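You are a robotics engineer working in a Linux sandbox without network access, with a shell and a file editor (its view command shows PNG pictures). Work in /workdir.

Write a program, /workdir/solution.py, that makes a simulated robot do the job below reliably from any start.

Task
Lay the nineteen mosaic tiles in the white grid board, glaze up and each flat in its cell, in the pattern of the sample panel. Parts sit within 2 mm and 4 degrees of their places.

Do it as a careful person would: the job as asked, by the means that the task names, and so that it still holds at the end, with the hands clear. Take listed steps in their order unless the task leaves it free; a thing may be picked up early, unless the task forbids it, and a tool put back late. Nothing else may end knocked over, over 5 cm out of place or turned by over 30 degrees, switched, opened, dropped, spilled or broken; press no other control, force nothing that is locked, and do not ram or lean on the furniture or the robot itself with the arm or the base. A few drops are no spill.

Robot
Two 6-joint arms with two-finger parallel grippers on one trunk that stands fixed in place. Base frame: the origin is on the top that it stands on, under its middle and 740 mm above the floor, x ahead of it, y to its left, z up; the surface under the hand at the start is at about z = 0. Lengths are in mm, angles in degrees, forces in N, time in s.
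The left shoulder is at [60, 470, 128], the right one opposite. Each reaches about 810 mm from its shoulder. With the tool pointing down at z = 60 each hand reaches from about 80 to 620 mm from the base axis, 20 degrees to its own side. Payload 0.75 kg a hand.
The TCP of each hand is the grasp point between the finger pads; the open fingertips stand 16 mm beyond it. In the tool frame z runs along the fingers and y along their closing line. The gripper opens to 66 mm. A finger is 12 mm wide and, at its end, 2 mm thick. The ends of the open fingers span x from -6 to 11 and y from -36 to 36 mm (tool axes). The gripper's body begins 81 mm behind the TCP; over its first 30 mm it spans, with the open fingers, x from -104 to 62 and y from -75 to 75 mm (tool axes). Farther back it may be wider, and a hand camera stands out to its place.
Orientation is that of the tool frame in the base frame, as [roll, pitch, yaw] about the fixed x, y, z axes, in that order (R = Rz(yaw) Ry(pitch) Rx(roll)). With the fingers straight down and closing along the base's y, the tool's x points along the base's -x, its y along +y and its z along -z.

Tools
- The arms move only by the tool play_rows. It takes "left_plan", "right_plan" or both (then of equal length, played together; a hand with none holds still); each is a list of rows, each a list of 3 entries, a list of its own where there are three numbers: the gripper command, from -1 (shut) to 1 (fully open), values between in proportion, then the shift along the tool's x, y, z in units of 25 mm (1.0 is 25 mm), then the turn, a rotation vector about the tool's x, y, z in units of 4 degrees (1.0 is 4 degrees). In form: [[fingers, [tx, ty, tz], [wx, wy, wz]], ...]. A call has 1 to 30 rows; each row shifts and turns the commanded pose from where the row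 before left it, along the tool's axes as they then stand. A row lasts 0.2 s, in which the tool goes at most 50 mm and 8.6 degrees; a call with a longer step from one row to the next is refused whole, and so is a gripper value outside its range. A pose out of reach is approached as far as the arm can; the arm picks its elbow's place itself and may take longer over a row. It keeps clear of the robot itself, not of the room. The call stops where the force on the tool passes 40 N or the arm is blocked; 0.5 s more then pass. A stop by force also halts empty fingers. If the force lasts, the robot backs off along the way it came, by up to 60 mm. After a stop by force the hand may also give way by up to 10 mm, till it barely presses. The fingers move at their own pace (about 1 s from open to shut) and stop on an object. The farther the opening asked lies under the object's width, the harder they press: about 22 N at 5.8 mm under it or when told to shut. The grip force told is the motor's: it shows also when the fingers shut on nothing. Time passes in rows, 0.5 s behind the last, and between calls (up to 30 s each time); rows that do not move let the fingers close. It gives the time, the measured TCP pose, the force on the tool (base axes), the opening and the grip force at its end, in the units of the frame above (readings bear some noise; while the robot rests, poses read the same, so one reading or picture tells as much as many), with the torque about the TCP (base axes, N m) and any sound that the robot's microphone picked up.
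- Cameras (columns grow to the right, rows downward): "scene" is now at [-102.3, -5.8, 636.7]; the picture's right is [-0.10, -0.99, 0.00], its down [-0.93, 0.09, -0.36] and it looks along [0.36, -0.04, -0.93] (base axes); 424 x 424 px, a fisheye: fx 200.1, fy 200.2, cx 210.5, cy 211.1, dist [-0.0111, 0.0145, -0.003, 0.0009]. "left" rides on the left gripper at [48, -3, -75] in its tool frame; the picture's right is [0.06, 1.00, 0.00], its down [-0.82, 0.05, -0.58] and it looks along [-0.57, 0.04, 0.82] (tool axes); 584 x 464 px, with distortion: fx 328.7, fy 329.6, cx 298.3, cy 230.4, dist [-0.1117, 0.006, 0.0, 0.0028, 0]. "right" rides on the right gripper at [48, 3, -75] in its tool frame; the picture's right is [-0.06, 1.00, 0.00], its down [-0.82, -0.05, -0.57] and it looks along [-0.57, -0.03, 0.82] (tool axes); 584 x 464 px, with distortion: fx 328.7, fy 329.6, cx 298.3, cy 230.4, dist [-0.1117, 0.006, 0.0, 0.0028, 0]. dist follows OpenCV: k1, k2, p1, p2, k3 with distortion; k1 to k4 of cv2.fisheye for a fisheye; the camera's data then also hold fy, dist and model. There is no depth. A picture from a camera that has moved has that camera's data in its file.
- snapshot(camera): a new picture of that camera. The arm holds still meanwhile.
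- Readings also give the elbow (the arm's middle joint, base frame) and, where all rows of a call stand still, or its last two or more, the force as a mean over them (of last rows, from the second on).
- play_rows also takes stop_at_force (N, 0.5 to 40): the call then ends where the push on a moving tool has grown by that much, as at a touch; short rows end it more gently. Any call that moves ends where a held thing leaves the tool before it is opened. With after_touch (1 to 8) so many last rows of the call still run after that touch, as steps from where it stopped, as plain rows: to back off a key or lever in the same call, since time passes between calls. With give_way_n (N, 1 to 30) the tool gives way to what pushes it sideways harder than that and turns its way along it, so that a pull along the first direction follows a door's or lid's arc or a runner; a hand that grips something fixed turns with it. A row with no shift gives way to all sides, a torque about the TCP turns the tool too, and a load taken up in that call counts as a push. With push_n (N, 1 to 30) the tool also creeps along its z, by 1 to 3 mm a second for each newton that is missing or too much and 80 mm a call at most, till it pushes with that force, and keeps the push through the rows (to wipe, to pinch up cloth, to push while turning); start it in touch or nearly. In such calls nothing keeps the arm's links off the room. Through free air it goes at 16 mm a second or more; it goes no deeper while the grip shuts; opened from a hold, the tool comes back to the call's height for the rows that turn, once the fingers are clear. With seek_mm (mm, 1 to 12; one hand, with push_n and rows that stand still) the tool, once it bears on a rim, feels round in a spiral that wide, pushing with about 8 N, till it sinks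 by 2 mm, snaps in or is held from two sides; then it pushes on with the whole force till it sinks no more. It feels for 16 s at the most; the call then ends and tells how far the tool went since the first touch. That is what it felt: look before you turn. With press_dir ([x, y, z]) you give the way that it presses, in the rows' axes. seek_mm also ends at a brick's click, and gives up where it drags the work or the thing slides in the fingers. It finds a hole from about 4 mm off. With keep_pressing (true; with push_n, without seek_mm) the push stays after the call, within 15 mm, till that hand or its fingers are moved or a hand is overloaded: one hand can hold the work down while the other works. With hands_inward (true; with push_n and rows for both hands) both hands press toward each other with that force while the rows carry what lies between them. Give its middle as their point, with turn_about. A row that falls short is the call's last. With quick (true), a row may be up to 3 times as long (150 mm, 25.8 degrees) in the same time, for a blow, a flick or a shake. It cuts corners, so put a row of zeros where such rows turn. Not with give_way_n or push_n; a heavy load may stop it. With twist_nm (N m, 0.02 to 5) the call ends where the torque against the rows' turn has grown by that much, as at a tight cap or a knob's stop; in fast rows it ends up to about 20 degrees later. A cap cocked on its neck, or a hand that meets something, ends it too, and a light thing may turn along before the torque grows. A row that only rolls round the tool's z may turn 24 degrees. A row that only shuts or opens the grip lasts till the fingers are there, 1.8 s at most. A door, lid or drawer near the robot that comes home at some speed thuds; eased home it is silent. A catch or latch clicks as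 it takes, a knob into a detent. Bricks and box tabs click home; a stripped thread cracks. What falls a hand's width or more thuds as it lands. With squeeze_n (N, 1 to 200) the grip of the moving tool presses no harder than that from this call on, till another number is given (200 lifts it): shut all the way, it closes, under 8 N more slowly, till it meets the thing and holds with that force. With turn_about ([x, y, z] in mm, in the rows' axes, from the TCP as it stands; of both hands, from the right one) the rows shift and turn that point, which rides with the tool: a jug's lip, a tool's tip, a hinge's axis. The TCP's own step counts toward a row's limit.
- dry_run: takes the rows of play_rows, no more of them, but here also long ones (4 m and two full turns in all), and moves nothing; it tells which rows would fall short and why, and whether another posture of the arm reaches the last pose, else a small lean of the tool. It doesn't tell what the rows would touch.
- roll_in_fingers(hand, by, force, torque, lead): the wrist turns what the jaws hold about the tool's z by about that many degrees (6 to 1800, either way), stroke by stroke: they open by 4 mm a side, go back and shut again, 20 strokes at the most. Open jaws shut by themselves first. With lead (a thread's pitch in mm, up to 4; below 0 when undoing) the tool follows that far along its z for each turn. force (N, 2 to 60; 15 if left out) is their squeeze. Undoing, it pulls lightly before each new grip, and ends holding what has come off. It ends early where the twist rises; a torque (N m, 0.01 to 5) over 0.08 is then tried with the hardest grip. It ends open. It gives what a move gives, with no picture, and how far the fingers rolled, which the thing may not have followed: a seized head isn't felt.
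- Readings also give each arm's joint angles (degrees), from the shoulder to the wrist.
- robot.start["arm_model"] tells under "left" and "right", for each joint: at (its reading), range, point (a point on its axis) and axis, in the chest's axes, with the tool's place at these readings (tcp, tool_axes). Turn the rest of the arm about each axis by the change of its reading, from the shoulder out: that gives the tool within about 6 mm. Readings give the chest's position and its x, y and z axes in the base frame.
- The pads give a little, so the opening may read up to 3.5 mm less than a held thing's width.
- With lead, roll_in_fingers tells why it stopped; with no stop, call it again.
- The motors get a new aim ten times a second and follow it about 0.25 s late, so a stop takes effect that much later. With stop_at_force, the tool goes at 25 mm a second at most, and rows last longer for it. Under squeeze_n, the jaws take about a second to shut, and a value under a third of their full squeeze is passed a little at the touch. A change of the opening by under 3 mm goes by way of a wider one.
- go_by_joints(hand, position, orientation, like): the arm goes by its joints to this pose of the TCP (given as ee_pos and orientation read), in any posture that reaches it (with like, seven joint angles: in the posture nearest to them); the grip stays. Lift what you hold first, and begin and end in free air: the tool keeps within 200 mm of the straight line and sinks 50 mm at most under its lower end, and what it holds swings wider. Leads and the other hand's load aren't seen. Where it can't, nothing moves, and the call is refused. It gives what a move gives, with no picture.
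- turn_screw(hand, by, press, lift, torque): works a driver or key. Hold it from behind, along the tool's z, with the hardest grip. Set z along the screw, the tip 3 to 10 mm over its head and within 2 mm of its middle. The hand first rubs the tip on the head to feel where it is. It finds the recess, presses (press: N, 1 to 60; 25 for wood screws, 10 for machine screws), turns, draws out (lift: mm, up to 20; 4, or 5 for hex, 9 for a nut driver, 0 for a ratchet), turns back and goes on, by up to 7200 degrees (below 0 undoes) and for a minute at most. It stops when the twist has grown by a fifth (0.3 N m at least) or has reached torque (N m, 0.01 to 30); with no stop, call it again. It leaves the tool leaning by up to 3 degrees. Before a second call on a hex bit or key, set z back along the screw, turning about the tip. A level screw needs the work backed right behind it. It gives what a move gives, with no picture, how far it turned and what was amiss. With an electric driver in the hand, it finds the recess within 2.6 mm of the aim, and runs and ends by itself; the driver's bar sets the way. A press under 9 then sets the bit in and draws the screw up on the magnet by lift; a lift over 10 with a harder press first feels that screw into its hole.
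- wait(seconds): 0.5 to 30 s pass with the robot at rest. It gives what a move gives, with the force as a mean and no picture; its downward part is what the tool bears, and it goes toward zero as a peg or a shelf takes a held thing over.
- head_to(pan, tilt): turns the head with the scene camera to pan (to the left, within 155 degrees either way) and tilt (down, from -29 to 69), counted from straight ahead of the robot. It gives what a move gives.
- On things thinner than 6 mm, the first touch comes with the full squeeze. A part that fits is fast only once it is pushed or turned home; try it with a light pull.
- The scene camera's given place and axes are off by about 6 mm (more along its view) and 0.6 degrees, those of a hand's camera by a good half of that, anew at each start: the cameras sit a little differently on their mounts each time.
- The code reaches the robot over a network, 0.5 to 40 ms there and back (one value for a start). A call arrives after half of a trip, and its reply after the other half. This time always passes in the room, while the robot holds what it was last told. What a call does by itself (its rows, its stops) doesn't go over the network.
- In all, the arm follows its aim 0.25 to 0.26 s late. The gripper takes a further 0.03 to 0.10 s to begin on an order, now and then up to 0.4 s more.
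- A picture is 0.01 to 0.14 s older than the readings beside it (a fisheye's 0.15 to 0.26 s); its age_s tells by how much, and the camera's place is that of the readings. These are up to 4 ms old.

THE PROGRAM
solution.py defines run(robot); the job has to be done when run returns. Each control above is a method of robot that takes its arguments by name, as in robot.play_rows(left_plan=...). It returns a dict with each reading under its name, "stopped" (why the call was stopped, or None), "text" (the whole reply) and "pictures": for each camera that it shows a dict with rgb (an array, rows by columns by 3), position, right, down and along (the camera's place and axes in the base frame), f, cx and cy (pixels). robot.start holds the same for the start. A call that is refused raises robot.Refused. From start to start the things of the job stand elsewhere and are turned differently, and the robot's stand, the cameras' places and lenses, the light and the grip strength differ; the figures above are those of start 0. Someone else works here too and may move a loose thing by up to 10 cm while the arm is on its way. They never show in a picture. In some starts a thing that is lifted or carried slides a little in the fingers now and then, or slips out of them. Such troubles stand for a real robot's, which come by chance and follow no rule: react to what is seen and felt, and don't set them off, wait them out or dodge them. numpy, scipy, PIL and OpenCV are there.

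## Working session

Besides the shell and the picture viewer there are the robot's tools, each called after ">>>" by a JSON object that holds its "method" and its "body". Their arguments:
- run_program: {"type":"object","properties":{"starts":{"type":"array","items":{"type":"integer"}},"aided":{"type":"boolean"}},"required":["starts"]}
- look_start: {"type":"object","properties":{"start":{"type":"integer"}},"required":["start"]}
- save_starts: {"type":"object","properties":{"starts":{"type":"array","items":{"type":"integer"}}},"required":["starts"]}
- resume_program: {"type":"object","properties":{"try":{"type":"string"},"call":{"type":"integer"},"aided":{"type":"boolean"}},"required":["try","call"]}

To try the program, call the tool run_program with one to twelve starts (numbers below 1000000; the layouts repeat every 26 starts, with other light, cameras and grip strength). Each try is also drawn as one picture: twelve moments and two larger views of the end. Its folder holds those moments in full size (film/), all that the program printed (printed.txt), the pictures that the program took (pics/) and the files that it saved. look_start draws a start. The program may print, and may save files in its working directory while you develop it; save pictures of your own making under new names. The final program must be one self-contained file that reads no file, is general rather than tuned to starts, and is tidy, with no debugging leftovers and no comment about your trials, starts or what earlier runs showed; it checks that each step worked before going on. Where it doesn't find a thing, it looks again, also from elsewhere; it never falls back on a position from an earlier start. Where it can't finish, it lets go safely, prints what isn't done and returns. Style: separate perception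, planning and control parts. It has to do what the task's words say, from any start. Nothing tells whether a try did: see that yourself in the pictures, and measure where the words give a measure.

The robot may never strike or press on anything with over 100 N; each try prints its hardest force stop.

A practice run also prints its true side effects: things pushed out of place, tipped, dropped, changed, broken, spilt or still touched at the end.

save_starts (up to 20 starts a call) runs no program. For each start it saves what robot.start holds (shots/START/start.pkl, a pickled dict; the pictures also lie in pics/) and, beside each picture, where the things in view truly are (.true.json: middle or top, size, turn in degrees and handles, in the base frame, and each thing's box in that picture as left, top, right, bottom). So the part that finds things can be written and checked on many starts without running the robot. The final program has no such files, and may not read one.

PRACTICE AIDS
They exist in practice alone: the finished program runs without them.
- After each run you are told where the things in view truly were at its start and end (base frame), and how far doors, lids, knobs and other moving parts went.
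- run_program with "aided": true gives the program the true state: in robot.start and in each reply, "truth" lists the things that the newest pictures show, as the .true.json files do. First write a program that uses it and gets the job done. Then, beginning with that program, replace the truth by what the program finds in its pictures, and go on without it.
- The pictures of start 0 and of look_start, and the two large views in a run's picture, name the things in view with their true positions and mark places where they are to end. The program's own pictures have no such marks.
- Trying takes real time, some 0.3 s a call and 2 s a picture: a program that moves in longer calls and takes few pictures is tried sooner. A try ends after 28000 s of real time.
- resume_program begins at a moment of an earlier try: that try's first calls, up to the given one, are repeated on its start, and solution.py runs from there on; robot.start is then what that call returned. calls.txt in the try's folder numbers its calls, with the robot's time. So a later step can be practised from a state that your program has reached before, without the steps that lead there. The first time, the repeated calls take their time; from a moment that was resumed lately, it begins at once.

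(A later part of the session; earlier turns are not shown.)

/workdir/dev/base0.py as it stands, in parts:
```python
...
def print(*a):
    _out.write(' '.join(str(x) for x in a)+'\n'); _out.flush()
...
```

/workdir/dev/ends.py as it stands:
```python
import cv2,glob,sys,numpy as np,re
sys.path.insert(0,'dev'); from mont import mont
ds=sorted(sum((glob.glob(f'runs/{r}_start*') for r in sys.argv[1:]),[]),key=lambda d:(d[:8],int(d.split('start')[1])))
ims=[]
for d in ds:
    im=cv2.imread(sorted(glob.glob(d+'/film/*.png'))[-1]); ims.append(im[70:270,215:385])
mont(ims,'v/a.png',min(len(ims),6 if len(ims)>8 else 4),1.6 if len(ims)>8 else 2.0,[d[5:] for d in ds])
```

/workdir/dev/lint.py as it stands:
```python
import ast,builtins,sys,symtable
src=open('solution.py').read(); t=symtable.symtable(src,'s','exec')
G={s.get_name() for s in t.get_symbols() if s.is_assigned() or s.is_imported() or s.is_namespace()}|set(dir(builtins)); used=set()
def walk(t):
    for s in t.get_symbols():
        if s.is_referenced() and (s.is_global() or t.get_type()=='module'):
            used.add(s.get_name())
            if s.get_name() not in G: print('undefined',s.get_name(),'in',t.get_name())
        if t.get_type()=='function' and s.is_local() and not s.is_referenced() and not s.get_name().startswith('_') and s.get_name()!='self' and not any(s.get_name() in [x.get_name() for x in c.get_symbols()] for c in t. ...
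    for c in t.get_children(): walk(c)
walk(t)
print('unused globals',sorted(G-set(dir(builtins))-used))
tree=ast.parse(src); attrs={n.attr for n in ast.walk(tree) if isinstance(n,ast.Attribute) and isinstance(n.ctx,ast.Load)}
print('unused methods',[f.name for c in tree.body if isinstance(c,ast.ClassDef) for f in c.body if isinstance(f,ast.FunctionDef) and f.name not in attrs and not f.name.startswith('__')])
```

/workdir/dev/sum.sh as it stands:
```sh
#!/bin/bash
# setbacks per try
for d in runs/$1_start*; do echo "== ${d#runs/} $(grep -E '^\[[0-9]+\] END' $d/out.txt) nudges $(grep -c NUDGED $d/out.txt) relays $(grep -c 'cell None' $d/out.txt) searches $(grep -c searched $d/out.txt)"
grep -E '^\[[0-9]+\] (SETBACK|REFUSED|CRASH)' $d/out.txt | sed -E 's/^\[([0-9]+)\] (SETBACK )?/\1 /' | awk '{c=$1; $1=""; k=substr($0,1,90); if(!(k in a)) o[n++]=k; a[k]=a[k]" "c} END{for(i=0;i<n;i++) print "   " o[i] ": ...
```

>>> {"method": "run_program", "body": {"starts": [161,162,163,164,165,166,167,168,169,170,171,172]}}

```text
start 161: the program ran to its end; ended at 1022 s after 668 calls; force stops 0; side effects: none; picture: runs/044_start161/film.png
truly, at the start (base frame, mm): grid board middle [321.0, 35.0, 10.0], turned -94.0 degrees; mosaic tile middle [284.0, -447.0, 20.0], turned 25.0 degrees; mosaic tile middle [194.0, 503.0, 5.0], turned -121.0 degrees; mosaic tile middle [489.0, 270.0, 20.0], turned 5.0 degrees; mosaic tile middle [301.0, -314.0, 20.0], turned -180.0 degrees; mosaic tile middle [410.0, 322.0, 20.0], turned 4.0 degrees; mosaic tile middle [529.0, 403.0, 5.0], turned -75.0 degrees; mosaic tile middle [391.0, -420.0, 20.0], turned 63.0 degrees; mosaic tile middle [559.0, -367.0, 20.0], turned 93.0 degrees; mosaic tile middle [234.0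, 345.0, 20.0], turned -98.0 degrees; mosaic tile middle [607.0, -241.0, 15.0], turned 125.0 degrees; mosaic tile middle [585.0, 310.0, 5.0], turned 93.0 degrees; mosaic tile middle [286.0, -233.0, 20.0], turned -92.0 degrees; mosaic tile middle [533.0, -452.0, 15.0], turned -116.0 degrees; mosaic tile middle [206.0, -279.0, 5.0], turned 160.0 degrees; mosaic tile middle [333.0, 532.0, 5.0], turned -89.0 degrees
truly, at the end (base frame, mm): grid board middle [321.0, 35.0, 10.0], turned -94.0 degrees; mosaic tile middle [314.0, -76.0, 21.0], turned -94.0 degrees; mosaic tile middle [374.0, 115.0, 21.0], turned 146.0 degrees; mosaic tile middle [228.0, 96.0, 21.0], turned -34.0 degrees; mosaic tile middle [225.0, 41.0, 21.0], turned -34.0 degrees; mosaic tile middle [272.0, 11.0, 21.0], turned -34.0 degrees; mosaic tile middle [275.0, 65.0, 21.0], turned -154.0 degrees; mosaic tile middle [268.0, -44.0, 21.0], turned -94.0 degrees; mosaic tile middle [412.0, -26.0, 21.0], turned 146.0 degrees; mosaic tile middle [369.0, 60.0, 21.0], turned -93.0 degrees; mosaic tile middle [321.0, 36.0, 21.0], turned -154.0 degrees; mosaic tile middle [367.0, 5.0, 21.0], turned -94.0 degrees; mosaic tile middle [420.0, 84.0, 21.0], turned -34.0 degrees; mosaic tile middle [363.0, -50.0, 21.0], turned -93.0 degrees; mosaic tile middle [317.0, -19.0, 21.0], turned -154.0 degrees; mosaic tile middle [325.0, 90.0, 21.0], turned -34.0 degrees
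All 19 tiles lie flat in their cells.

start 162: the program ran to its end; ended at 1064 s after 652 calls; force stops 0; side effects: none; picture: runs/044_start162/film.png
truly, at the start (base frame, mm): grid board middle [363.0, 96.0, 10.0], turned -90.0 degrees; mosaic tile middle [283.0, -313.0, 20.0], turned -100.0 degrees; mosaic tile middle [547.0, 338.0, 5.0], turned -160.0 degrees; mosaic tile middle [370.0, -139.0, 20.0], turned -97.0 degrees; mosaic tile middle [318.0, 306.0, 20.0], turned 85.0 degrees; mosaic tile middle [198.0, -318.0, 5.0], turned 92.0 degrees; mosaic tile middle [275.0, -111.0, 20.0], turned 45.0 degrees; mosaic tile middle [268.0, 603.0, 5.0], turned 115.0 degrees; mosaic tile middle [509.0, -359.0, 20.0], turned -147.0 degrees; mosaic tile middle [422.0, 296.0, 20.0], turned 28.0 degrees; mosaic tile middle [468.0, -142.0, 20.0], turned -167.0 degrees; mosaic tile middle [311.0, -398.0, 5.0], turned -69.0 degrees; mosaic tile middle [639.0, -163.0, 5.0], turned 55.0 degrees; mosaic tile middle [199.0, 452.0, 5.0], turned -50.0 degrees; mosaic tile middle [227.0, -222.0, 17.0], turned -136.0 degrees; mosaic tile middle [203.0, 313.0, 5.0], turned 93.0 degrees
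truly, at the end (base frame, mm): grid board middle [363.0, 96.0, 10.0], turned -90.0 degrees; mosaic tile middle [363.0, -15.0, 21.0], turned -30.0 degrees; mosaic tile middle [315.0, 178.0, 21.0], turned 150.0 degrees; mosaic tile middle [268.0, 151.0, 21.0], turned -30.0 degrees; mosaic tile middle [267.0, 96.0, 21.0], turned 30.0 degrees; mosaic tile middle [315.0, 69.0, 21.0], turned 150.0 degrees; mosaic tile middle [315.0, 124.0, 21.0], turned 90.0 degrees; mosaic tile middle [410.0, 13.0, 21.0], turned -30.0 degrees; mosaic tile middle [459.0, 152.0, 21.0], turned 90.0 degrees; mosaic tile middle [364.0, 151.0, 21.0], turned 30.0 degrees; mosaic tile middle [363.0, 97.0, 21.0], turned 30.0 degrees; mosaic tile middle [410.0, 124.0, 21.0], turned -151.0 degrees; mosaic tile middle [267.0, 41.0, 21.0], turned -30.0 degrees; mosaic tile middle [316.0, 13.0, 21.0], turned 90.0 degrees; mosaic tile middle [363.0, 42.0, 21.0], turned 90.0 degrees; mosaic tile middle [410.0, 69.0, 21.0], turned -150.0 degrees
All 19 tiles lie flat in their cells.

start 163: the program ran to its end; ended at 999 s after 648 calls; force stops 0; side effects: none; picture: runs/044_start163/film.png
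truly, at the start (base frame, mm): grid board middle [337.0, 96.0, 10.0], turned -92.0 degrees; mosaic tile middle [283.0, -313.0, 20.0], turned -100.0 degrees; mosaic tile middle [193.0, 507.0, 5.0], turned 45.0 degrees; mosaic tile middle [356.0, -113.0, 20.0], turned -53.0 degrees; mosaic tile middle [208.0, 331.0, 5.0], turned 114.0 degrees; mosaic tile middle [411.0, -234.0, 20.0], turned -117.0 degrees; mosaic tile middle [214.0, -136.0, 14.0], turned 126.0 degrees; mosaic tile middle [323.0, 377.0, 20.0], turned 121.0 degrees; mosaic tile middle [584.0, -170.0, 20.0], turned -17.0 degrees; mosaic tile middle [264.0, -406.0, 5.0], turned -59.0 degrees; mosaic tile middle [414.0, -328.0, 20.0], turned 58.0 degrees; mosaic tile middle [541.0, -266.0, 20.0], turned -124.0 degrees; mosaic tile middle [191.0, -276.0, 5.0], turned 115.0 degrees; mosaic tile middle [511.0, 319.0, 18.0], turned 84.0 degrees; mosaic tile middle [410.0, 414.0, 20.0], turned 112.0 degrees; mosaic tile middle [465.0, -156.0, 20.0], turned -92.0 degrees
truly, at the end (base frame, mm): grid board middle [337.0, 96.0, 10.0], turned -92.0 degrees; mosaic tile middle [431.0, 37.0, 21.0], turned 28.0 degrees; mosaic tile middle [432.0, 93.0, 21.0], turned 148.0 degrees; mosaic tile middle [341.0, 206.0, 21.0], turned 88.0 degrees; mosaic tile middle [388.0, 177.0, 21.0], turned 148.0 degrees; mosaic tile middle [340.0, 151.0, 21.0], turned -32.0 degrees; mosaic tile middle [288.0, 71.0, 21.0], turned 28.0 degrees; mosaic tile middle [242.0, 99.0, 21.0], turned 27.0 degrees; mosaic tile middle [435.0, 148.0, 21.0], turned 148.0 degrees; mosaic tile middle [386.0, 122.0, 21.0], turned 87.0 degrees; mosaic tile middle [337.0, 96.0, 21.0], turned -32.0 degrees; mosaic tile middle [290.0, 126.0, 21.0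], turned 28.0 degrees; mosaic tile middle [333.0, -14.0, 21.0], turned -33.0 degrees; mosaic tile middle [286.0, 15.0, 21.0], turned -92.0 degrees; mosaic tile middle [336.0, 41.0, 21.0], turned -92.0 degrees; mosaic tile middle [384.0, 67.0, 21.0], turned 28.0 degrees
All 19 tiles lie flat in their cells.

start 164: the program ran to its end; ended at 978 s after 643 calls; force stops 0; side effects: none; picture: runs/044_start164/film.png
truly, at the start (base frame, mm): grid board middle [288.0, 37.0, 10.0], turned 97.0 degrees; mosaic tile middle [307.0, -278.0, 20.0], turned -104.0 degrees; mosaic tile middle [464.0, 551.0, 5.0], turned -27.0 degrees; mosaic tile middle [576.0, 252.0, 5.0], turned -129.0 degrees; mosaic tile middle [545.0, -377.0, 20.0], turned -170.0 degrees; mosaic tile middle [370.0, 368.0, 20.0], turned -88.0 degrees; mosaic tile middle [215.0, 284.0, 14.0], turned -123.0 degrees; mosaic tile middle [452.0, -455.0, 5.0], turned 147.0 degrees; mosaic tile middle [429.0, -269.0, 20.0], turned -177.0 degrees; mosaic tile middle [284.0, 437.0, 20.0], turned 75.0 degrees; mosaic tile middle [621.0, -248.0, 5.0], turned -20.0 degrees; mosaic tile middle [352.0, 263.0, 20.0], turned -59.0 degrees; mosaic tile middle [186.0, -272.0, 5.0], turned -106.0 degrees; mosaic tile middle [457.0, -363.0, 20.0], turned -96.0 degrees; mosaic tile middle [533.0, -261.0, 20.0], turned 180.0 degrees; mosaic tile middle [198.0, 407.0, 5.0], turned 168.0 degrees
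truly, at the end (base frame, mm): grid board middle [288.0, 37.0, 10.0], turned 97.0 degrees; mosaic tile middle [200.0, -29.0, 21.0], turned -144.0 degrees; mosaic tile middle [327.0, 125.0, 21.0], turned -23.0 degrees; mosaic tile middle [275.0, 147.0, 21.0], turned 157.0 degrees; mosaic tile middle [193.0, 26.0, 21.0], turned 157.0 degrees; mosaic tile middle [332.0, 70.0, 21.0], turned -84.0 degrees; mosaic tile middle [338.0, 15.0, 21.0], turned 156.0 degrees; mosaic tile middle [250.0, -51.0, 21.0], turned 157.0 degrees; mosaic tile middle [389.0, -7.0, 21.0], turned 157.0 degrees; mosaic tile middle [282.0, 93.0, 21.0], turned 157.0 degrees; mosaic tile middle [288.0, 38.0, 21.0], turned 37.0 degrees; mosaic tile middle [237.0, 59.0, 21.0], turned -22.0 degrees; mosaic tile middle [300.0, -72.0, 21.0], turned -144.0 degrees; mosaic tile middle [383.0, 47.0, 21.0], turned -143.0 degrees; mosaic tile middle [244.0, 5.0, 21.0], turned 156.0 degrees; mosaic tile middle [294.0, -17.0, 21.0], turned -143.0 degrees
All 19 tiles lie flat in their cells.

start 165: the program ran to its end; ended at 1127 s after 690 calls; force stops 0; side effects: none; picture: runs/044_start165/film.png
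truly, at the start (base frame, mm): grid board middle [363.0, 96.0, 10.0], turned -90.0 degrees; mosaic tile middle [222.0, -164.0, 5.0], turned -13.0 degrees; mosaic tile middle [512.0, 548.0, 17.0], turned 127.0 degrees; mosaic tile middle [471.0, 333.0, 20.0], turned 86.0 degrees; mosaic tile middle [188.0, -336.0, 5.0], turned 159.0 degrees; mosaic tile middle [256.0, 601.0, 5.0], turned -109.0 degrees; mosaic tile middle [285.0, 416.0, 20.0], turned -84.0 degrees; mosaic tile middle [574.0, -338.0, 20.0], turned 6.0 degrees; mosaic tile middle [327.0, -141.0, 20.0], turned 66.0 degrees; mosaic tile middle [202.0, 409.0, 5.0], turned -4.0 degrees; mosaic tile middle [397.0, -301.0, 20.0], turned -157.0 degrees; mosaic tile middle [366.0, 315.0, 20.0], turned -39.0 degrees; mosaic tile middle [350.0, -403.0, 5.0], turned -126.0 degrees; mosaic tile middle [441.0, -402.0, 5.0], turned 162.0 degrees; mosaic tile middle [441.0, -168.0, 20.0], turned 8.0 degrees; mosaic tile middle [258.0, 488.0, 20.0], turned -81.0 degrees
truly, at the end (base frame, mm): grid board middle [363.0, 96.0, 10.0], turned -90.0 degrees; mosaic tile middle [458.0, 40.0, 21.0], turned -30.0 degrees; mosaic tile middle [315.0, 179.0, 21.0], turned -31.0 degrees; mosaic tile middle [459.0, 151.0, 21.0], turned -90.0 degrees; mosaic tile middle [315.0, 13.0, 21.0], turned -90.0 degrees; mosaic tile middle [364.0, 152.0, 21.0], turned -90.0 degrees; mosaic tile middle [315.0, 124.0, 21.0], turned -150.0 degrees; mosaic tile middle [267.0, 97.0, 21.0], turned 150.0 degrees; mosaic tile middle [267.0, 151.0, 21.0], turned -149.0 degrees; mosaic tile middle [363.0, 42.0, 21.0], turned -30.0 degrees; mosaic tile middle [363.0, 96.0, 21.0], turned -30.0 degrees; mosaic tile middle [411.0, 69.0, 21.0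], turned -150.0 degrees; mosaic tile middle [268.0, 41.0, 21.0], turned 90.0 degrees; mosaic tile middle [411.0, 13.0, 21.0], turned 90.0 degrees; mosaic tile middle [315.0, 69.0, 21.0], turned 90.0 degrees; mosaic tile middle [410.0, 124.0, 21.0], turned -150.0 degrees
All 19 tiles lie flat in their cells.

start 166: the program ran to its end; ended at 1074 s after 649 calls; force stops 0; side effects: none; picture: runs/044_start166/film.png
truly, at the start (base frame, mm): grid board middle [344.0, 102.0, 10.0], turned -90.0 degrees; mosaic tile middle [245.0, -317.0, 20.0], turned -52.0 degrees; mosaic tile middle [554.0, 416.0, 5.0], turned -160.0 degrees; mosaic tile middle [291.0, 603.0, 5.0], turned -108.0 degrees; mosaic tile middle [349.0, -106.0, 20.0], turned 22.0 degrees; mosaic tile middle [370.0, 418.0, 20.0], turned -88.0 degrees; mosaic tile middle [405.0, 296.0, 20.0], turned -92.0 degrees; mosaic tile middle [204.0, -196.0, 5.0], turned -173.0 degrees; mosaic tile middle [424.0, -359.0, 20.0], turned 3.0 degrees; mosaic tile middle [188.0, 520.0, 5.0], turned 10.0 degrees; mosaic tile middle [540.0, -220.0, 20.0], turned 131.0 degrees; mosaic tile middle [186.0, 376.0, 5.0], turned -48.0 degrees; mosaic tile middle [312.0, -411.0, 5.0], turned 88.0 degrees; mosaic tile middle [563.0, -314.0, 20.0], turned 1.0 degrees; mosaic tile middle [370.0, -224.0, 20.0], turned 17.0 degrees; mosaic tile middle [394.0, 506.0, 20.0], turned 58.0 degrees
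truly, at the end (base frame, mm): grid board middle [344.0, 102.0, 10.0], turned -90.0 degrees; mosaic tile middle [248.0, 46.0, 21.0], turned 90.0 degrees; mosaic tile middle [391.0, 185.0, 21.0], turned 30.0 degrees; mosaic tile middle [343.0, 212.0, 21.0], turned -89.0 degrees; mosaic tile middle [440.0, 101.0, 21.0], turned 30.0 degrees; mosaic tile middle [391.0, 129.0, 21.0], turned -150.0 degrees; mosaic tile middle [296.0, 130.0, 21.0], turned 150.0 degrees; mosaic tile middle [247.0, 102.0, 21.0], turned -150.0 degrees; mosaic tile middle [439.0, 47.0, 21.0], turned 150.0 degrees; mosaic tile middle [343.0, 47.0, 21.0], turned -150.0 degrees; mosaic tile middle [343.0, 102.0, 21.0], turned 90.0 degrees; mosaic tile middle [391.0, 74.0, 21.0], turned -150.0 degrees; mosaic tile middle [344.0, -9.0, 21.0], turned 89.0 degrees; mosaic tile middle [296.0, 18.0, 21.0], turned -150.0 degrees; mosaic tile middle [295.0, 74.0, 21.0], turned 30.0 degrees; mosaic tile middle [343.0, 157.0, 21.0], turned -90.0 degrees
All 19 tiles lie flat in their cells.

start 167: the program ran to its end; ended at 1049 s after 664 calls; force stops 0; side effects: none; picture: runs/044_start167/film.png
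truly, at the start (base frame, mm): grid board middle [363.0, -4.0, 10.0], turned -90.0 degrees; mosaic tile middle [378.0, -505.0, 5.0], turned -163.0 degrees; mosaic tile middle [560.0, 334.0, 5.0], turned 147.0 degrees; mosaic tile middle [355.0, 387.0, 20.0], turned 163.0 degrees; mosaic tile middle [412.0, -232.0, 20.0], turned 35.0 degrees; mosaic tile middle [515.0, 438.0, 16.0], turned 88.0 degrees; mosaic tile middle [246.0, 230.0, 20.0], turned 151.0 degrees; mosaic tile middle [443.0, -329.0, 20.0], turned 158.0 degrees; mosaic tile middle [550.0, -307.0, 20.0], turned -73.0 degrees; mosaic tile middle [270.0, 487.0, 5.0], turned -145.0 degrees; mosaic tile middle [552.0, -397.0, 20.0], turned -13.0 degrees; mosaic tile middle [368.0, 215.0, 20.0], turned -84.0 degrees; mosaic tile middle [191.0, -397.0, 5.0], turned 40.0 degrees; mosaic tile middle [461.0, -475.0, 15.0], turned 5.0 degrees; mosaic tile middle [587.0, -215.0, 20.0], turned 93.0 degrees; mosaic tile middle [437.0, 405.0, 20.0], turned -168.0 degrees
truly, at the end (base frame, mm): grid board middle [363.0, -4.0, 10.0], turned -90.0 degrees; mosaic tile middle [459.0, -59.0, 21.0], turned 31.0 degrees; mosaic tile middle [410.0, 79.0, 21.0], turned -30.0 degrees; mosaic tile middle [363.0, 106.0, 21.0], turned 90.0 degrees; mosaic tile middle [458.0, -4.0, 21.0], turned -30.0 degrees; mosaic tile middle [411.0, -32.0, 21.0], turned 30.0 degrees; mosaic tile middle [315.0, 24.0, 21.0], turned 30.0 degrees; mosaic tile middle [411.0, -86.0, 21.0], turned -30.0 degrees; mosaic tile middle [268.0, -60.0, 21.0], turned -30.0 degrees; mosaic tile middle [364.0, 51.0, 21.0], turned -150.0 degrees; mosaic tile middle [363.0, -3.0, 21.0], turned 150.0 degrees; mosaic tile middle [315.0, -31.0, 21.0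], turned -89.0 degrees; mosaic tile middle [362.0, -114.0, 21.0], turned 30.0 degrees; mosaic tile middle [316.0, -87.0, 21.0], turned -90.0 degrees; mosaic tile middle [363.0, -58.0, 21.0], turned -150.0 degrees; mosaic tile middle [410.0, 24.0, 21.0], turned 29.0 degrees
All 19 tiles lie flat in their cells.

start 168: the program ran to its end; ended at 1078 s after 680 calls; force stops 0; side effects: none; picture: runs/044_start168/film.png
truly, at the start (base frame, mm): grid board middle [333.0, 99.0, 10.0], turned -95.0 degrees; mosaic tile middle [405.0, -411.0, 5.0], turned 88.0 degrees; mosaic tile middle [483.0, 475.0, 20.0], turned -169.0 degrees; mosaic tile middle [395.0, 332.0, 20.0], turned 162.0 degrees; mosaic tile middle [258.0, -304.0, 20.0], turned 93.0 degrees; mosaic tile middle [304.0, 600.0, 5.0], turned 121.0 degrees; mosaic tile middle [395.0, 502.0, 20.0], turned 47.0 degrees; mosaic tile middle [601.0, -182.0, 14.0], turned 167.0 degrees; mosaic tile middle [330.0, -391.0, 16.0], turned -176.0 degrees; mosaic tile middle [192.0, 317.0, 5.0], turned -1.0 degrees; mosaic tile middle [481.0, -152.0, 20.0], turned -39.0 degrees; mosaic tile middle [524.0, 564.0, 13.0], turned -26.0 degrees; mosaic tile middle [243.0, -388.0, 15.0], turned -101.0 degrees; mosaic tile middle [438.0, -337.0, 20.0], turned -99.0 degrees; mosaic tile middle [384.0, -161.0, 20.0], turned -55.0 degrees; mosaic tile middle [406.0, 592.0, 5.0], turned 40.0 degrees
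truly, at the end (base frame, mm): grid board middle [333.0, 99.0, 10.0], turned -95.0 degrees; mosaic tile middle [233.0, 53.0, 21.0], turned -35.0 degrees; mosaic tile middle [294.0, 185.0, 21.0], turned -155.0 degrees; mosaic tile middle [243.0, 162.0, 21.0], turned -155.0 degrees; mosaic tile middle [429.0, 90.0, 21.0], turned 25.0 degrees; mosaic tile middle [339.0, 154.0, 21.0], turned 145.0 degrees; mosaic tile middle [383.0, 122.0, 21.0], turned 84.0 degrees; mosaic tile middle [373.0, 11.0, 21.0], turned -155.0 degrees; mosaic tile middle [423.0, 34.0, 21.0], turned -35.0 degrees; mosaic tile middle [282.0, 76.0, 21.0], turned 25.0 degrees; mosaic tile middle [333.0, 99.0, 21.0], turned -95.0 degrees; mosaic tile middle [378.0, 67.0, 21.0], turned 24.0 degrees; mosaic tile middle [323.0, -11.0, 21.0], turned -156.0 degrees; mosaic tile middle [278.0, 21.0, 21.0], turned 24.0 degrees; mosaic tile middle [328.0, 44.0, 21.0], turned -155.0 degrees; mosaic tile middle [288.0, 131.0, 21.0], turned 85.0 degrees
All 19 tiles lie flat in their cells.

start 169: the program ran to its end; ended at 978 s after 608 calls; force stops 0; side effects: none; picture: runs/044_start169/film.png
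truly, at the start (base frame, mm): grid board middle [336.0, 92.0, 10.0], turned -92.0 degrees; mosaic tile middle [441.0, -389.0, 16.0], turned -53.0 degrees; mosaic tile middle [553.0, 329.0, 5.0], turned -153.0 degrees; mosaic tile middle [192.0, -296.0, 5.0], turned -53.0 degrees; mosaic tile middle [208.0, 348.0, 13.0], turned -96.0 degrees; mosaic tile middle [283.0, 331.0, 20.0], turned -93.0 degrees; mosaic tile middle [402.0, -123.0, 20.0], turned -38.0 degrees; mosaic tile middle [594.0, -250.0, 20.0], turned 134.0 degrees; mosaic tile middle [191.0, 506.0, 5.0], turned 150.0 degrees; mosaic tile middle [627.0, -168.0, 20.0], turned 91.0 degrees; mosaic tile middle [243.0, 594.0, 5.0], turned 9.0 degrees; mosaic tile middle [299.0, -115.0, 20.0], turned 93.0 degrees; mosaic tile middle [227.0, -391.0, 5.0], turned -92.0 degrees; mosaic tile middle [503.0, -248.0, 20.0], turned -99.0 degrees; mosaic tile middle [411.0, -275.0, 20.0], turned 39.0 degrees; mosaic tile middle [561.0, 438.0, 5.0], turned 149.0 degrees
truly, at the end (base frame, mm): grid board middle [337.0, 93.0, 10.0], turned -92.0 degrees; mosaic tile middle [431.0, 34.0, 21.0], turned 88.0 degrees; mosaic tile middle [387.0, 173.0, 21.0], turned -32.0 degrees; mosaic tile middle [243.0, 151.0, 21.0], turned 28.0 degrees; mosaic tile middle [286.0, 12.0, 21.0], turned 27.0 degrees; mosaic tile middle [385.0, 119.0, 21.0], turned -152.0 degrees; mosaic tile middle [290.0, 122.0, 21.0], turned 148.0 degrees; mosaic tile middle [241.0, 96.0, 21.0], turned -152.0 degrees; mosaic tile middle [333.0, -18.0, 21.0], turned -31.0 degrees; mosaic tile middle [334.0, 38.0, 21.0], turned 28.0 degrees; mosaic tile middle [336.0, 93.0, 21.0], turned 148.0 degrees; mosaic tile middle [338.0, 148.0, 21.0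], turned 28.0 degrees; mosaic tile middle [434.0, 145.0, 21.0], turned 88.0 degrees; mosaic tile middle [381.0, 8.0, 21.0], turned 148.0 degrees; mosaic tile middle [383.0, 64.0, 21.0], turned -152.0 degrees; mosaic tile middle [287.0, 67.0, 21.0], turned -92.0 degrees
All 19 tiles lie flat in their cells.

start 170: the program ran to its end; ended at 1052 s after 654 calls; force stops 0; side effects: none; picture: runs/044_start170/film.png
truly, at the start (base frame, mm): grid board middle [359.0, 89.0, 10.0], turned -93.0 degrees; mosaic tile middle [228.0, -314.0, 17.0], turned -171.0 degrees; mosaic tile middle [515.0, 476.0, 16.0], turned 136.0 degrees; mosaic tile middle [503.0, -382.0, 14.0], turned -108.0 degrees; mosaic tile middle [228.0, 300.0, 18.0], turned 100.0 degrees; mosaic tile middle [292.0, -389.0, 5.0], turned -95.0 degrees; mosaic tile middle [433.0, -165.0, 20.0], turned -111.0 degrees; mosaic tile middle [534.0, -188.0, 20.0], turned 105.0 degrees; mosaic tile middle [325.0, -138.0, 20.0], turned 159.0 degrees; mosaic tile middle [517.0, -291.0, 20.0], turned 71.0 degrees; mosaic tile middle [637.0, -121.0, 5.0], turned -92.0 degrees; mosaic tile middle [490.0, 578.0, 13.0], turned 53.0 degrees; mosaic tile middle [409.0, -297.0, 20.0], turned -92.0 degrees; mosaic tile middle [476.0, 302.0, 20.0], turned -31.0 degrees; mosaic tile middle [304.0, 597.0, 5.0], turned -144.0 degrees; mosaic tile middle [406.0, -405.0, 5.0], turned -53.0 degrees
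truly, at the end (base frame, mm): grid board middle [374.0, 78.0, 10.0], turned -93.0 degrees; mosaic tile middle [369.0, -32.0, 21.0], turned 87.0 degrees; mosaic tile middle [426.0, 159.0, 21.0], turned 88.0 degrees; mosaic tile middle [379.0, 188.0, 21.0], turned -92.0 degrees; mosaic tile middle [470.0, 74.0, 21.0], turned 27.0 degrees; mosaic tile middle [375.0, 133.0, 21.0], turned 27.0 degrees; mosaic tile middle [325.0, 53.0, 21.0], turned 27.0 degrees; mosaic tile middle [418.0, -6.0, 21.0], turned 27.0 degrees; mosaic tile middle [276.0, 28.0, 21.0], turned -92.0 degrees; mosaic tile middle [420.0, 49.0, 21.0], turned -153.0 degrees; mosaic tile middle [374.0, 78.0, 21.0], turned -152.0 degrees; mosaic tile middle [327.0, 108.0, 21.0], turned 87.0 degrees; mosaic tile middle [472.0, 129.0, 21.0], turned -152.0 degrees; mosaic tile middle [278.0, 83.0, 21.0], turned -33.0 degrees; mosaic tile middle [371.0, 23.0, 21.0], turned -33.0 degrees; mosaic tile middle [422.0, 104.0, 21.0], turned 87.0 degrees
All 19 tiles lie flat in their cells.

start 171: the program ran to its end; ended at 993 s after 640 calls; force stops 0; side effects: none; picture: runs/044_start171/film.png
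truly, at the start (base frame, mm): grid board middle [357.0, 101.0, 10.0], turned -91.0 degrees; mosaic tile middle [245.0, -344.0, 20.0], turned 135.0 degrees; mosaic tile middle [558.0, 359.0, 5.0], turned -101.0 degrees; mosaic tile middle [394.0, -124.0, 20.0], turned -145.0 degrees; mosaic tile middle [481.0, 601.0, 5.0], turned 96.0 degrees; mosaic tile middle [186.0, 344.0, 5.0], turned -103.0 degrees; mosaic tile middle [187.0, -101.0, 5.0], turned -84.0 degrees; mosaic tile middle [460.0, -231.0, 20.0], turned 137.0 degrees; mosaic tile middle [483.0, 503.0, 20.0], turned 52.0 degrees; mosaic tile middle [509.0, -144.0, 20.0], turned -173.0 degrees; mosaic tile middle [334.0, -405.0, 5.0], turned 110.0 degrees; mosaic tile middle [509.0, -318.0, 20.0], turned -2.0 degrees; mosaic tile middle [565.0, -228.0, 20.0], turned 18.0 degrees; mosaic tile middle [337.0, 567.0, 15.0], turned -2.0 degrees; mosaic tile middle [196.0, -258.0, 5.0], turned 89.0 degrees; mosaic tile middle [271.0, 424.0, 20.0], turned 33.0 degrees
truly, at the end (base frame, mm): grid board middle [357.0, 101.0, 10.0], turned -91.0 degrees; mosaic tile middle [260.0, 47.0, 21.0], turned -152.0 degrees; mosaic tile middle [406.0, 184.0, 21.0], turned -91.0 degrees; mosaic tile middle [262.0, 157.0, 21.0], turned 29.0 degrees; mosaic tile middle [452.0, 101.0, 21.0], turned -151.0 degrees; mosaic tile middle [358.0, 157.0, 21.0], turned 89.0 degrees; mosaic tile middle [309.0, 74.0, 21.0], turned -90.0 degrees; mosaic tile middle [261.0, 102.0, 21.0], turned 89.0 degrees; mosaic tile middle [453.0, 155.0, 21.0], turned 90.0 degrees; mosaic tile middle [309.0, 129.0, 21.0], turned 29.0 degrees; mosaic tile middle [357.0, 102.0, 21.0], turned 149.0 degrees; mosaic tile middle [404.0, 73.0, 21.0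], turned 89.0 degrees; mosaic tile middle [452.0, 45.0, 21.0], turned -150.0 degrees; mosaic tile middle [403.0, 18.0, 21.0], turned -90.0 degrees; mosaic tile middle [356.0, 47.0, 21.0], turned -31.0 degrees; mosaic tile middle [405.0, 129.0, 21.0], turned 29.0 degrees
All 19 tiles lie flat in their cells.

start 172: the program ran to its end; ended at 1034 s after 647 calls; force stops 1, the hardest at 40 N; side effects: none; picture: runs/044_start172/film.png
truly, at the start (base frame, mm): grid board middle [308.0, 77.0, 10.0], turned -6.0 degrees; mosaic tile middle [196.0, -384.0, 16.0], turned 44.0 degrees; mosaic tile middle [484.0, 530.0, 20.0], turned -106.0 degrees; mosaic tile middle [567.0, 360.0, 5.0], turned 134.0 degrees; mosaic tile middle [225.0, -299.0, 20.0], turned -78.0 degrees; mosaic tile middle [302.0, 593.0, 5.0], turned -138.0 degrees; mosaic tile middle [191.0, 389.0, 5.0], turned 58.0 degrees; mosaic tile middle [407.0, -429.0, 5.0], turned 176.0 degrees; mosaic tile middle [409.0, -262.0, 20.0], turned 27.0 degrees; mosaic tile middle [458.0, 447.0, 20.0], turned 162.0 degrees; mosaic tile middle [382.0, -154.0, 20.0], turned 26.0 degrees; mosaic tile middle [283.0, 505.0, 20.0], turned -91.0 degrees; mosaic tile middle [188.0, -206.0, 20.0], turned 130.0 degrees; mosaic tile middle [396.0, -349.0, 20.0], turned -161.0 degrees; mosaic tile middle [502.0, -247.0, 20.0], turned 141.0 degrees; mosaic tile middle [448.0, 319.0, 20.0], turned -19.0 degrees
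truly, at the end (base frame, mm): grid board middle [308.0, 77.0, 10.0], turned -6.0 degrees; mosaic tile middle [353.0, -24.0, 21.0], turned -6.0 degrees; mosaic tile middle [318.0, 172.0, 21.0], turned 174.0 degrees; mosaic tile middle [374.0, 166.0, 21.0], turned -6.0 degrees; mosaic tile middle [220.0, 38.0, 21.0], turned 54.0 degrees; mosaic tile middle [363.0, 71.0, 21.0], turned 113.0 degrees; mosaic tile middle [275.0, 32.0, 21.0], turned 54.0 degrees; mosaic tile middle [298.0, -18.0, 21.0], turned -126.0 degrees; mosaic tile middle [418.0, 65.0, 21.0], turned 54.0 degrees; mosaic tile middle [340.0, 122.0, 21.0], turned -126.0 degrees; mosaic tile middle [308.0, 77.0, 21.0], turned -6.0 degrees; mosaic tile middle [285.0, 127.0, 21.0], turned -66.0 degrees; mosaic tile middle [198.0, 89.0, 21.0], turned 53.0 degrees; mosaic tile middle [385.0, 21.0, 21.0], turned 174.0 degrees; mosaic tile middle [331.0, 27.0, 21.0], turned 174.0 degrees; mosaic tile middle [253.0, 82.0, 21.0], turned 114.0 degrees
All 19 tiles lie flat in their cells.
```

```bash
cd /workdir && dev/sum.sh 044 | grep -v "lay: the .* arm was stopped" | cut -c1-160; grep -c JOINTS runs/044*/out.txt | cut -d: -f2 | tr '\n' ' '; rm -f v/a.png; python3 dev/ends.py 044
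```

```text
== 044_start161 [668] END 19 940 s real 126 s cpu nudges 0 relays 0 searches 1
    the right arm was stopped: stopped in row 11 (right hand): the held thing left the tool; : 279
    the right arm was stopped: stopped in row 7 (right hand): the held thing left the tool; t: 434
== 044_start162 [652] END 19 928 s real 112 s cpu nudges 0 relays 0 searches 1
== 044_start163 [648] END 19 896 s real 108 s cpu nudges 0 relays 0 searches 1
    lay: the cell or the tile has moved too far for the planned way: 511
    lay: the tile in the fingers has another glaze than it seemed to have: 513 514
    the tile in the fingers has another glaze than it seemed to have: 514
    the right arm was stopped: stopped in row 7 (right hand): the held thing left the tool; t: 517
== 044_start164 [643] END 19 898 s real 119 s cpu nudges 0 relays 0 searches 1
== 044_start165 [690] END 19 976 s real 126 s cpu nudges 0 relays 2 searches 1
== 044_start166 [649] END 19 929 s real 123 s cpu nudges 0 relays 0 searches 1
    a tile can't be made out from close by: 105
    a tile is no longer where it was: 435
== 044_start167 [664] END 19 911 s real 113 s cpu nudges 2 relays 0 searches 1
== 044_start168 [680] END 19 952 s real 125 s cpu nudges 0 relays 1 searches 1
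== 044_start169 [608] END 19 853 s real 102 s cpu nudges 0 relays 0 searches 1
== 044_start170 [654] END 19 915 s real 117 s cpu nudges 0 relays 0 searches 1
    a tile can't be made out from close by: 315
    a tile is no longer where it was: 318
== 044_start171 [640] END 19 888 s real 109 s cpu nudges 0 relays 1 searches 1
== 044_start172 [647] END 19 914 s real 109 s cpu nudges 0 relays 0 searches 1
    the left arm was stopped: stopped in row 23 (left hand): the held thing left the tool; th: 163
    the right arm was stopped: stopped in row 1 (right hand): the force on the tool passed it: 538
4 4 4 4 4 4 4 4 4 4 4 4 
```

View /workdir/v/a.png

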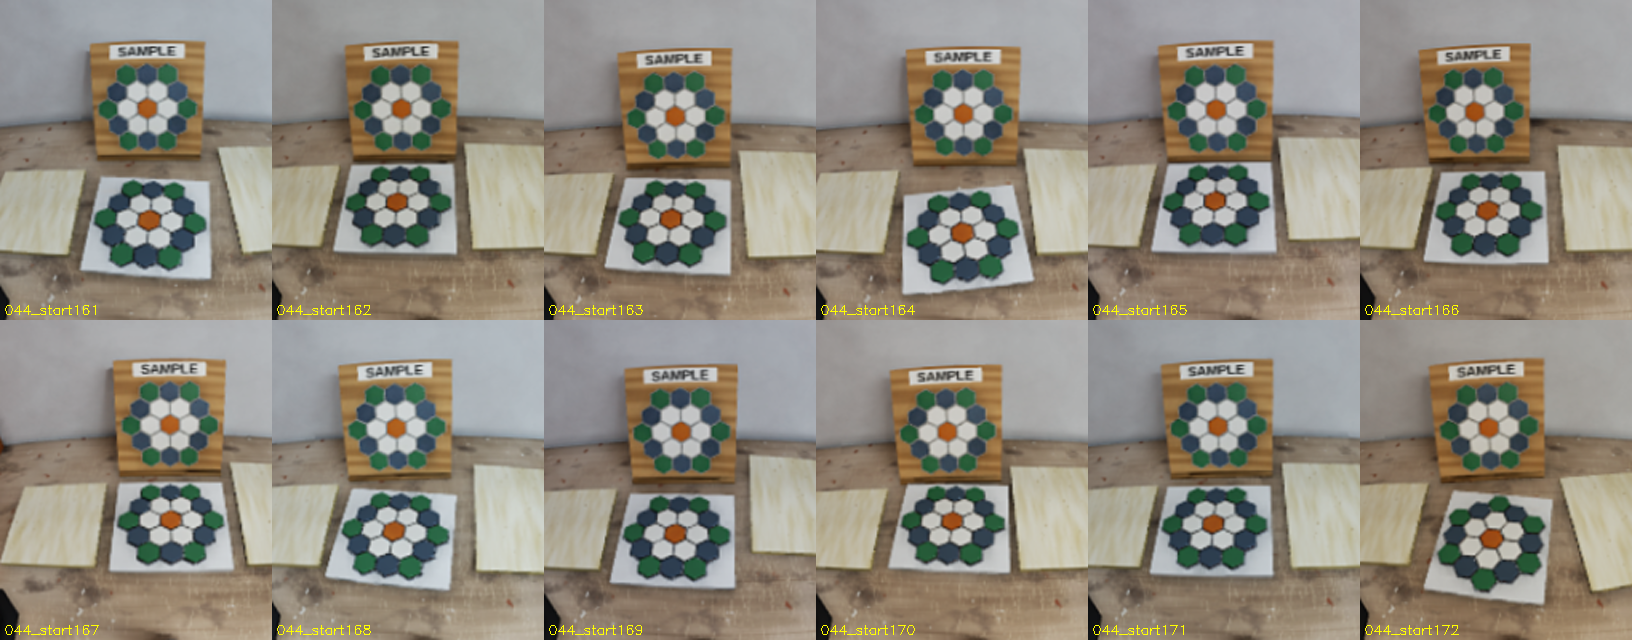

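```bash
cd /workdir && grep "  board \[" runs/044_start170/out.txt | python3 -c "
import sys,re,numpy as np
p=None
for l in sys.stdin:
    m=re.match(r'\[(\d+)\]\s+board \[([^\]]*)\]',l); v=np.array(m[2].split(),float)
    if p is not None and np.linalg.norm(v-p[1])>9: print(p,m[1],v)
    p=(m[1],v)
"; grep "board again" runs/044_start170/out.txt; awk -F'[][]' '$2>=530 && $2<=540' runs/044_start172/out.txt | cut -c1-200 | grep -v "board fit\|  board \["; echo; awk -F'[][]' '$2>=498 && $2<=524' runs/044_start163/out.txt | cut -c1-170 | grep -v "board fit\|  board \["
```

```text
('165', array([361.7,  88.7,  15.9])) 175 [377.1  78.3  16.9]
[530]   down [1.5 2.8 4.5]
[536] TEXT right joints allow a turn about the tool's z of: [160.0, -180.0] | stops so far: 1, the hardest at 40 N | stopped in row 1 (right hand): the force on the tool passed its limit at 40 N (the 
[538] SETBACK the right arm was stopped: stopped in row 1 (right hand): the force on the tool passed its limit at 40 N (the readings are from after the stop); the commanded pose is now the measured on
[538] MOVE 18 right green [ 199.8 -386.3   16.7] tilt 12 grip 20 0.0 0 cell 2 cost 10.1
[540]   tile green [ 199.5 -386.    17.7] 0 d 164 
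[540]   aim 32.8 15.3 235 39 2
[540] MOVE 18 right green [ 199.5 -386.    17.7] tilt 0 grip 10 -6 0 cell 2 cost 11.0

[498]   down [ 0.6 -1.3  2.8]
[499]   settled 1 0.42 [-0.3  0.6  0.5 -0.3  0.1  0. ]
[500]   opening 0 49.8
[502]   held fit 0.98 0.98 30
[502]   held tips [ 0.9 -0.6 -7.2] pitch -10.8 roll 0.0 yaw 0.1 w 49.8
[504]   held fit 0.09 0.95 35
[504]   held tips [ 1.2 -0.8  2. ] pitch -24.4 roll 1.5 yaw 0.3 w 49.7
[504]   lay 0 [ -0.5   0.3  25.  -12.    4.7  -0.5]
[506]   settled 1 0.45 [ 0.6 -0.3 -0.4 -0.2 -0.5 -0.2]
[507]   held fit 0.29 0.93 36
[507]   held tips [ 1.5 -1.2  2.9] pitch -36.7 roll 1.0 yaw 0.4 w 49.7
[507]   lay 1 [-0.6 -0.2 15.2 -9.9  7.1  0.5]
[510]   settled 2 0.85 [-0.  -1.3  0.4 -0.6 -0.3 -0.2]
[511]   held fit 0.25 0.98 37
[511]   held tips [ 2.2 -1.6  3.9] pitch -52.1 roll 0.8 yaw 0.5 w 49.7
[511]   lay 2 [  0.    0.5  14.1 -12.6   8.4   0.5]
[511] SETBACK lay: the cell or the tile has moved too far for the planned way
[513]   held fit 0.92 0.92 37
[513]   held tips [ 2.3 -1.7  3.9] pitch -52.6 roll 0.8 yaw 0.5 w 49.7
[513] SETBACK lay: the tile in the fingers has another glaze than it seemed to have
[514]   held fit 0.91 0.91 37
[514]   held tips [ 2.4 -1.7  4. ] pitch -52.6 roll 0.8 yaw 0.5 w 49.7
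[514] SETBACK lay: the tile in the fingers has another glaze than it seemed to have
[514] SETBACK the tile in the fingers has another glaze than it seemed to have
[515] TEXT right joints allow a turn about the tool's z of: [180.0, -160.0] | stopped in row 7 (right hand): the held thing left the tool; the commanded pose is now the m
[517] SETBACK the right arm was stopped: stopped in row 7 (right hand): the held thing left the tool; the commanded pose is now the measured one
[518]   opening 66.0 65.9
[520]   tile blue [425.1 -38.9  22.3] 0 d 224 
[520] MOVE 17 right blue [425.1 -38.9  22.3] tilt 0 grip -10 0.0 0 cell 3 cost 1.4
[522]   tile blue [422.9 -37.4  23.7] 0 d 157 
[522]   aim 0.2 0.2 0 0 2
[524]   near [-0.1 -1.6  0. ] 0.3 [423.  -37.1  24.2]
```

```bash
cd /workdir && cat dev/build.sh && dev/build.sh final && cp solution.py final_v4.py && grep -n "trace" solution.py; wc -l solution.py; python3 dev/lint.py | grep -v "^unused [^gm]"; df -h . | tail -1
```

```text
#!/bin/bash
cd /workdir
if [ "$1" = final ]; then cat src/*.py | grep -v '^ *trace(' > solution.py
else cat src/*.py dev/logger.py $@ > solution.py; fi
python3 -m py_compile solution.py && wc -l solution.py
2128 solution.py
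1185:        failures = sum((abs(failed[:3, 1] @ tool[:3, 1]) > 0.9) + (np.trace(failed[:3, :3].T @ tool[:3, :3]) > 2.98)
2128 solution.py
unused globals ['cell', 'flat', 'run']
unused methods []
/dev/vda        252G   28G   54G  34% /
```

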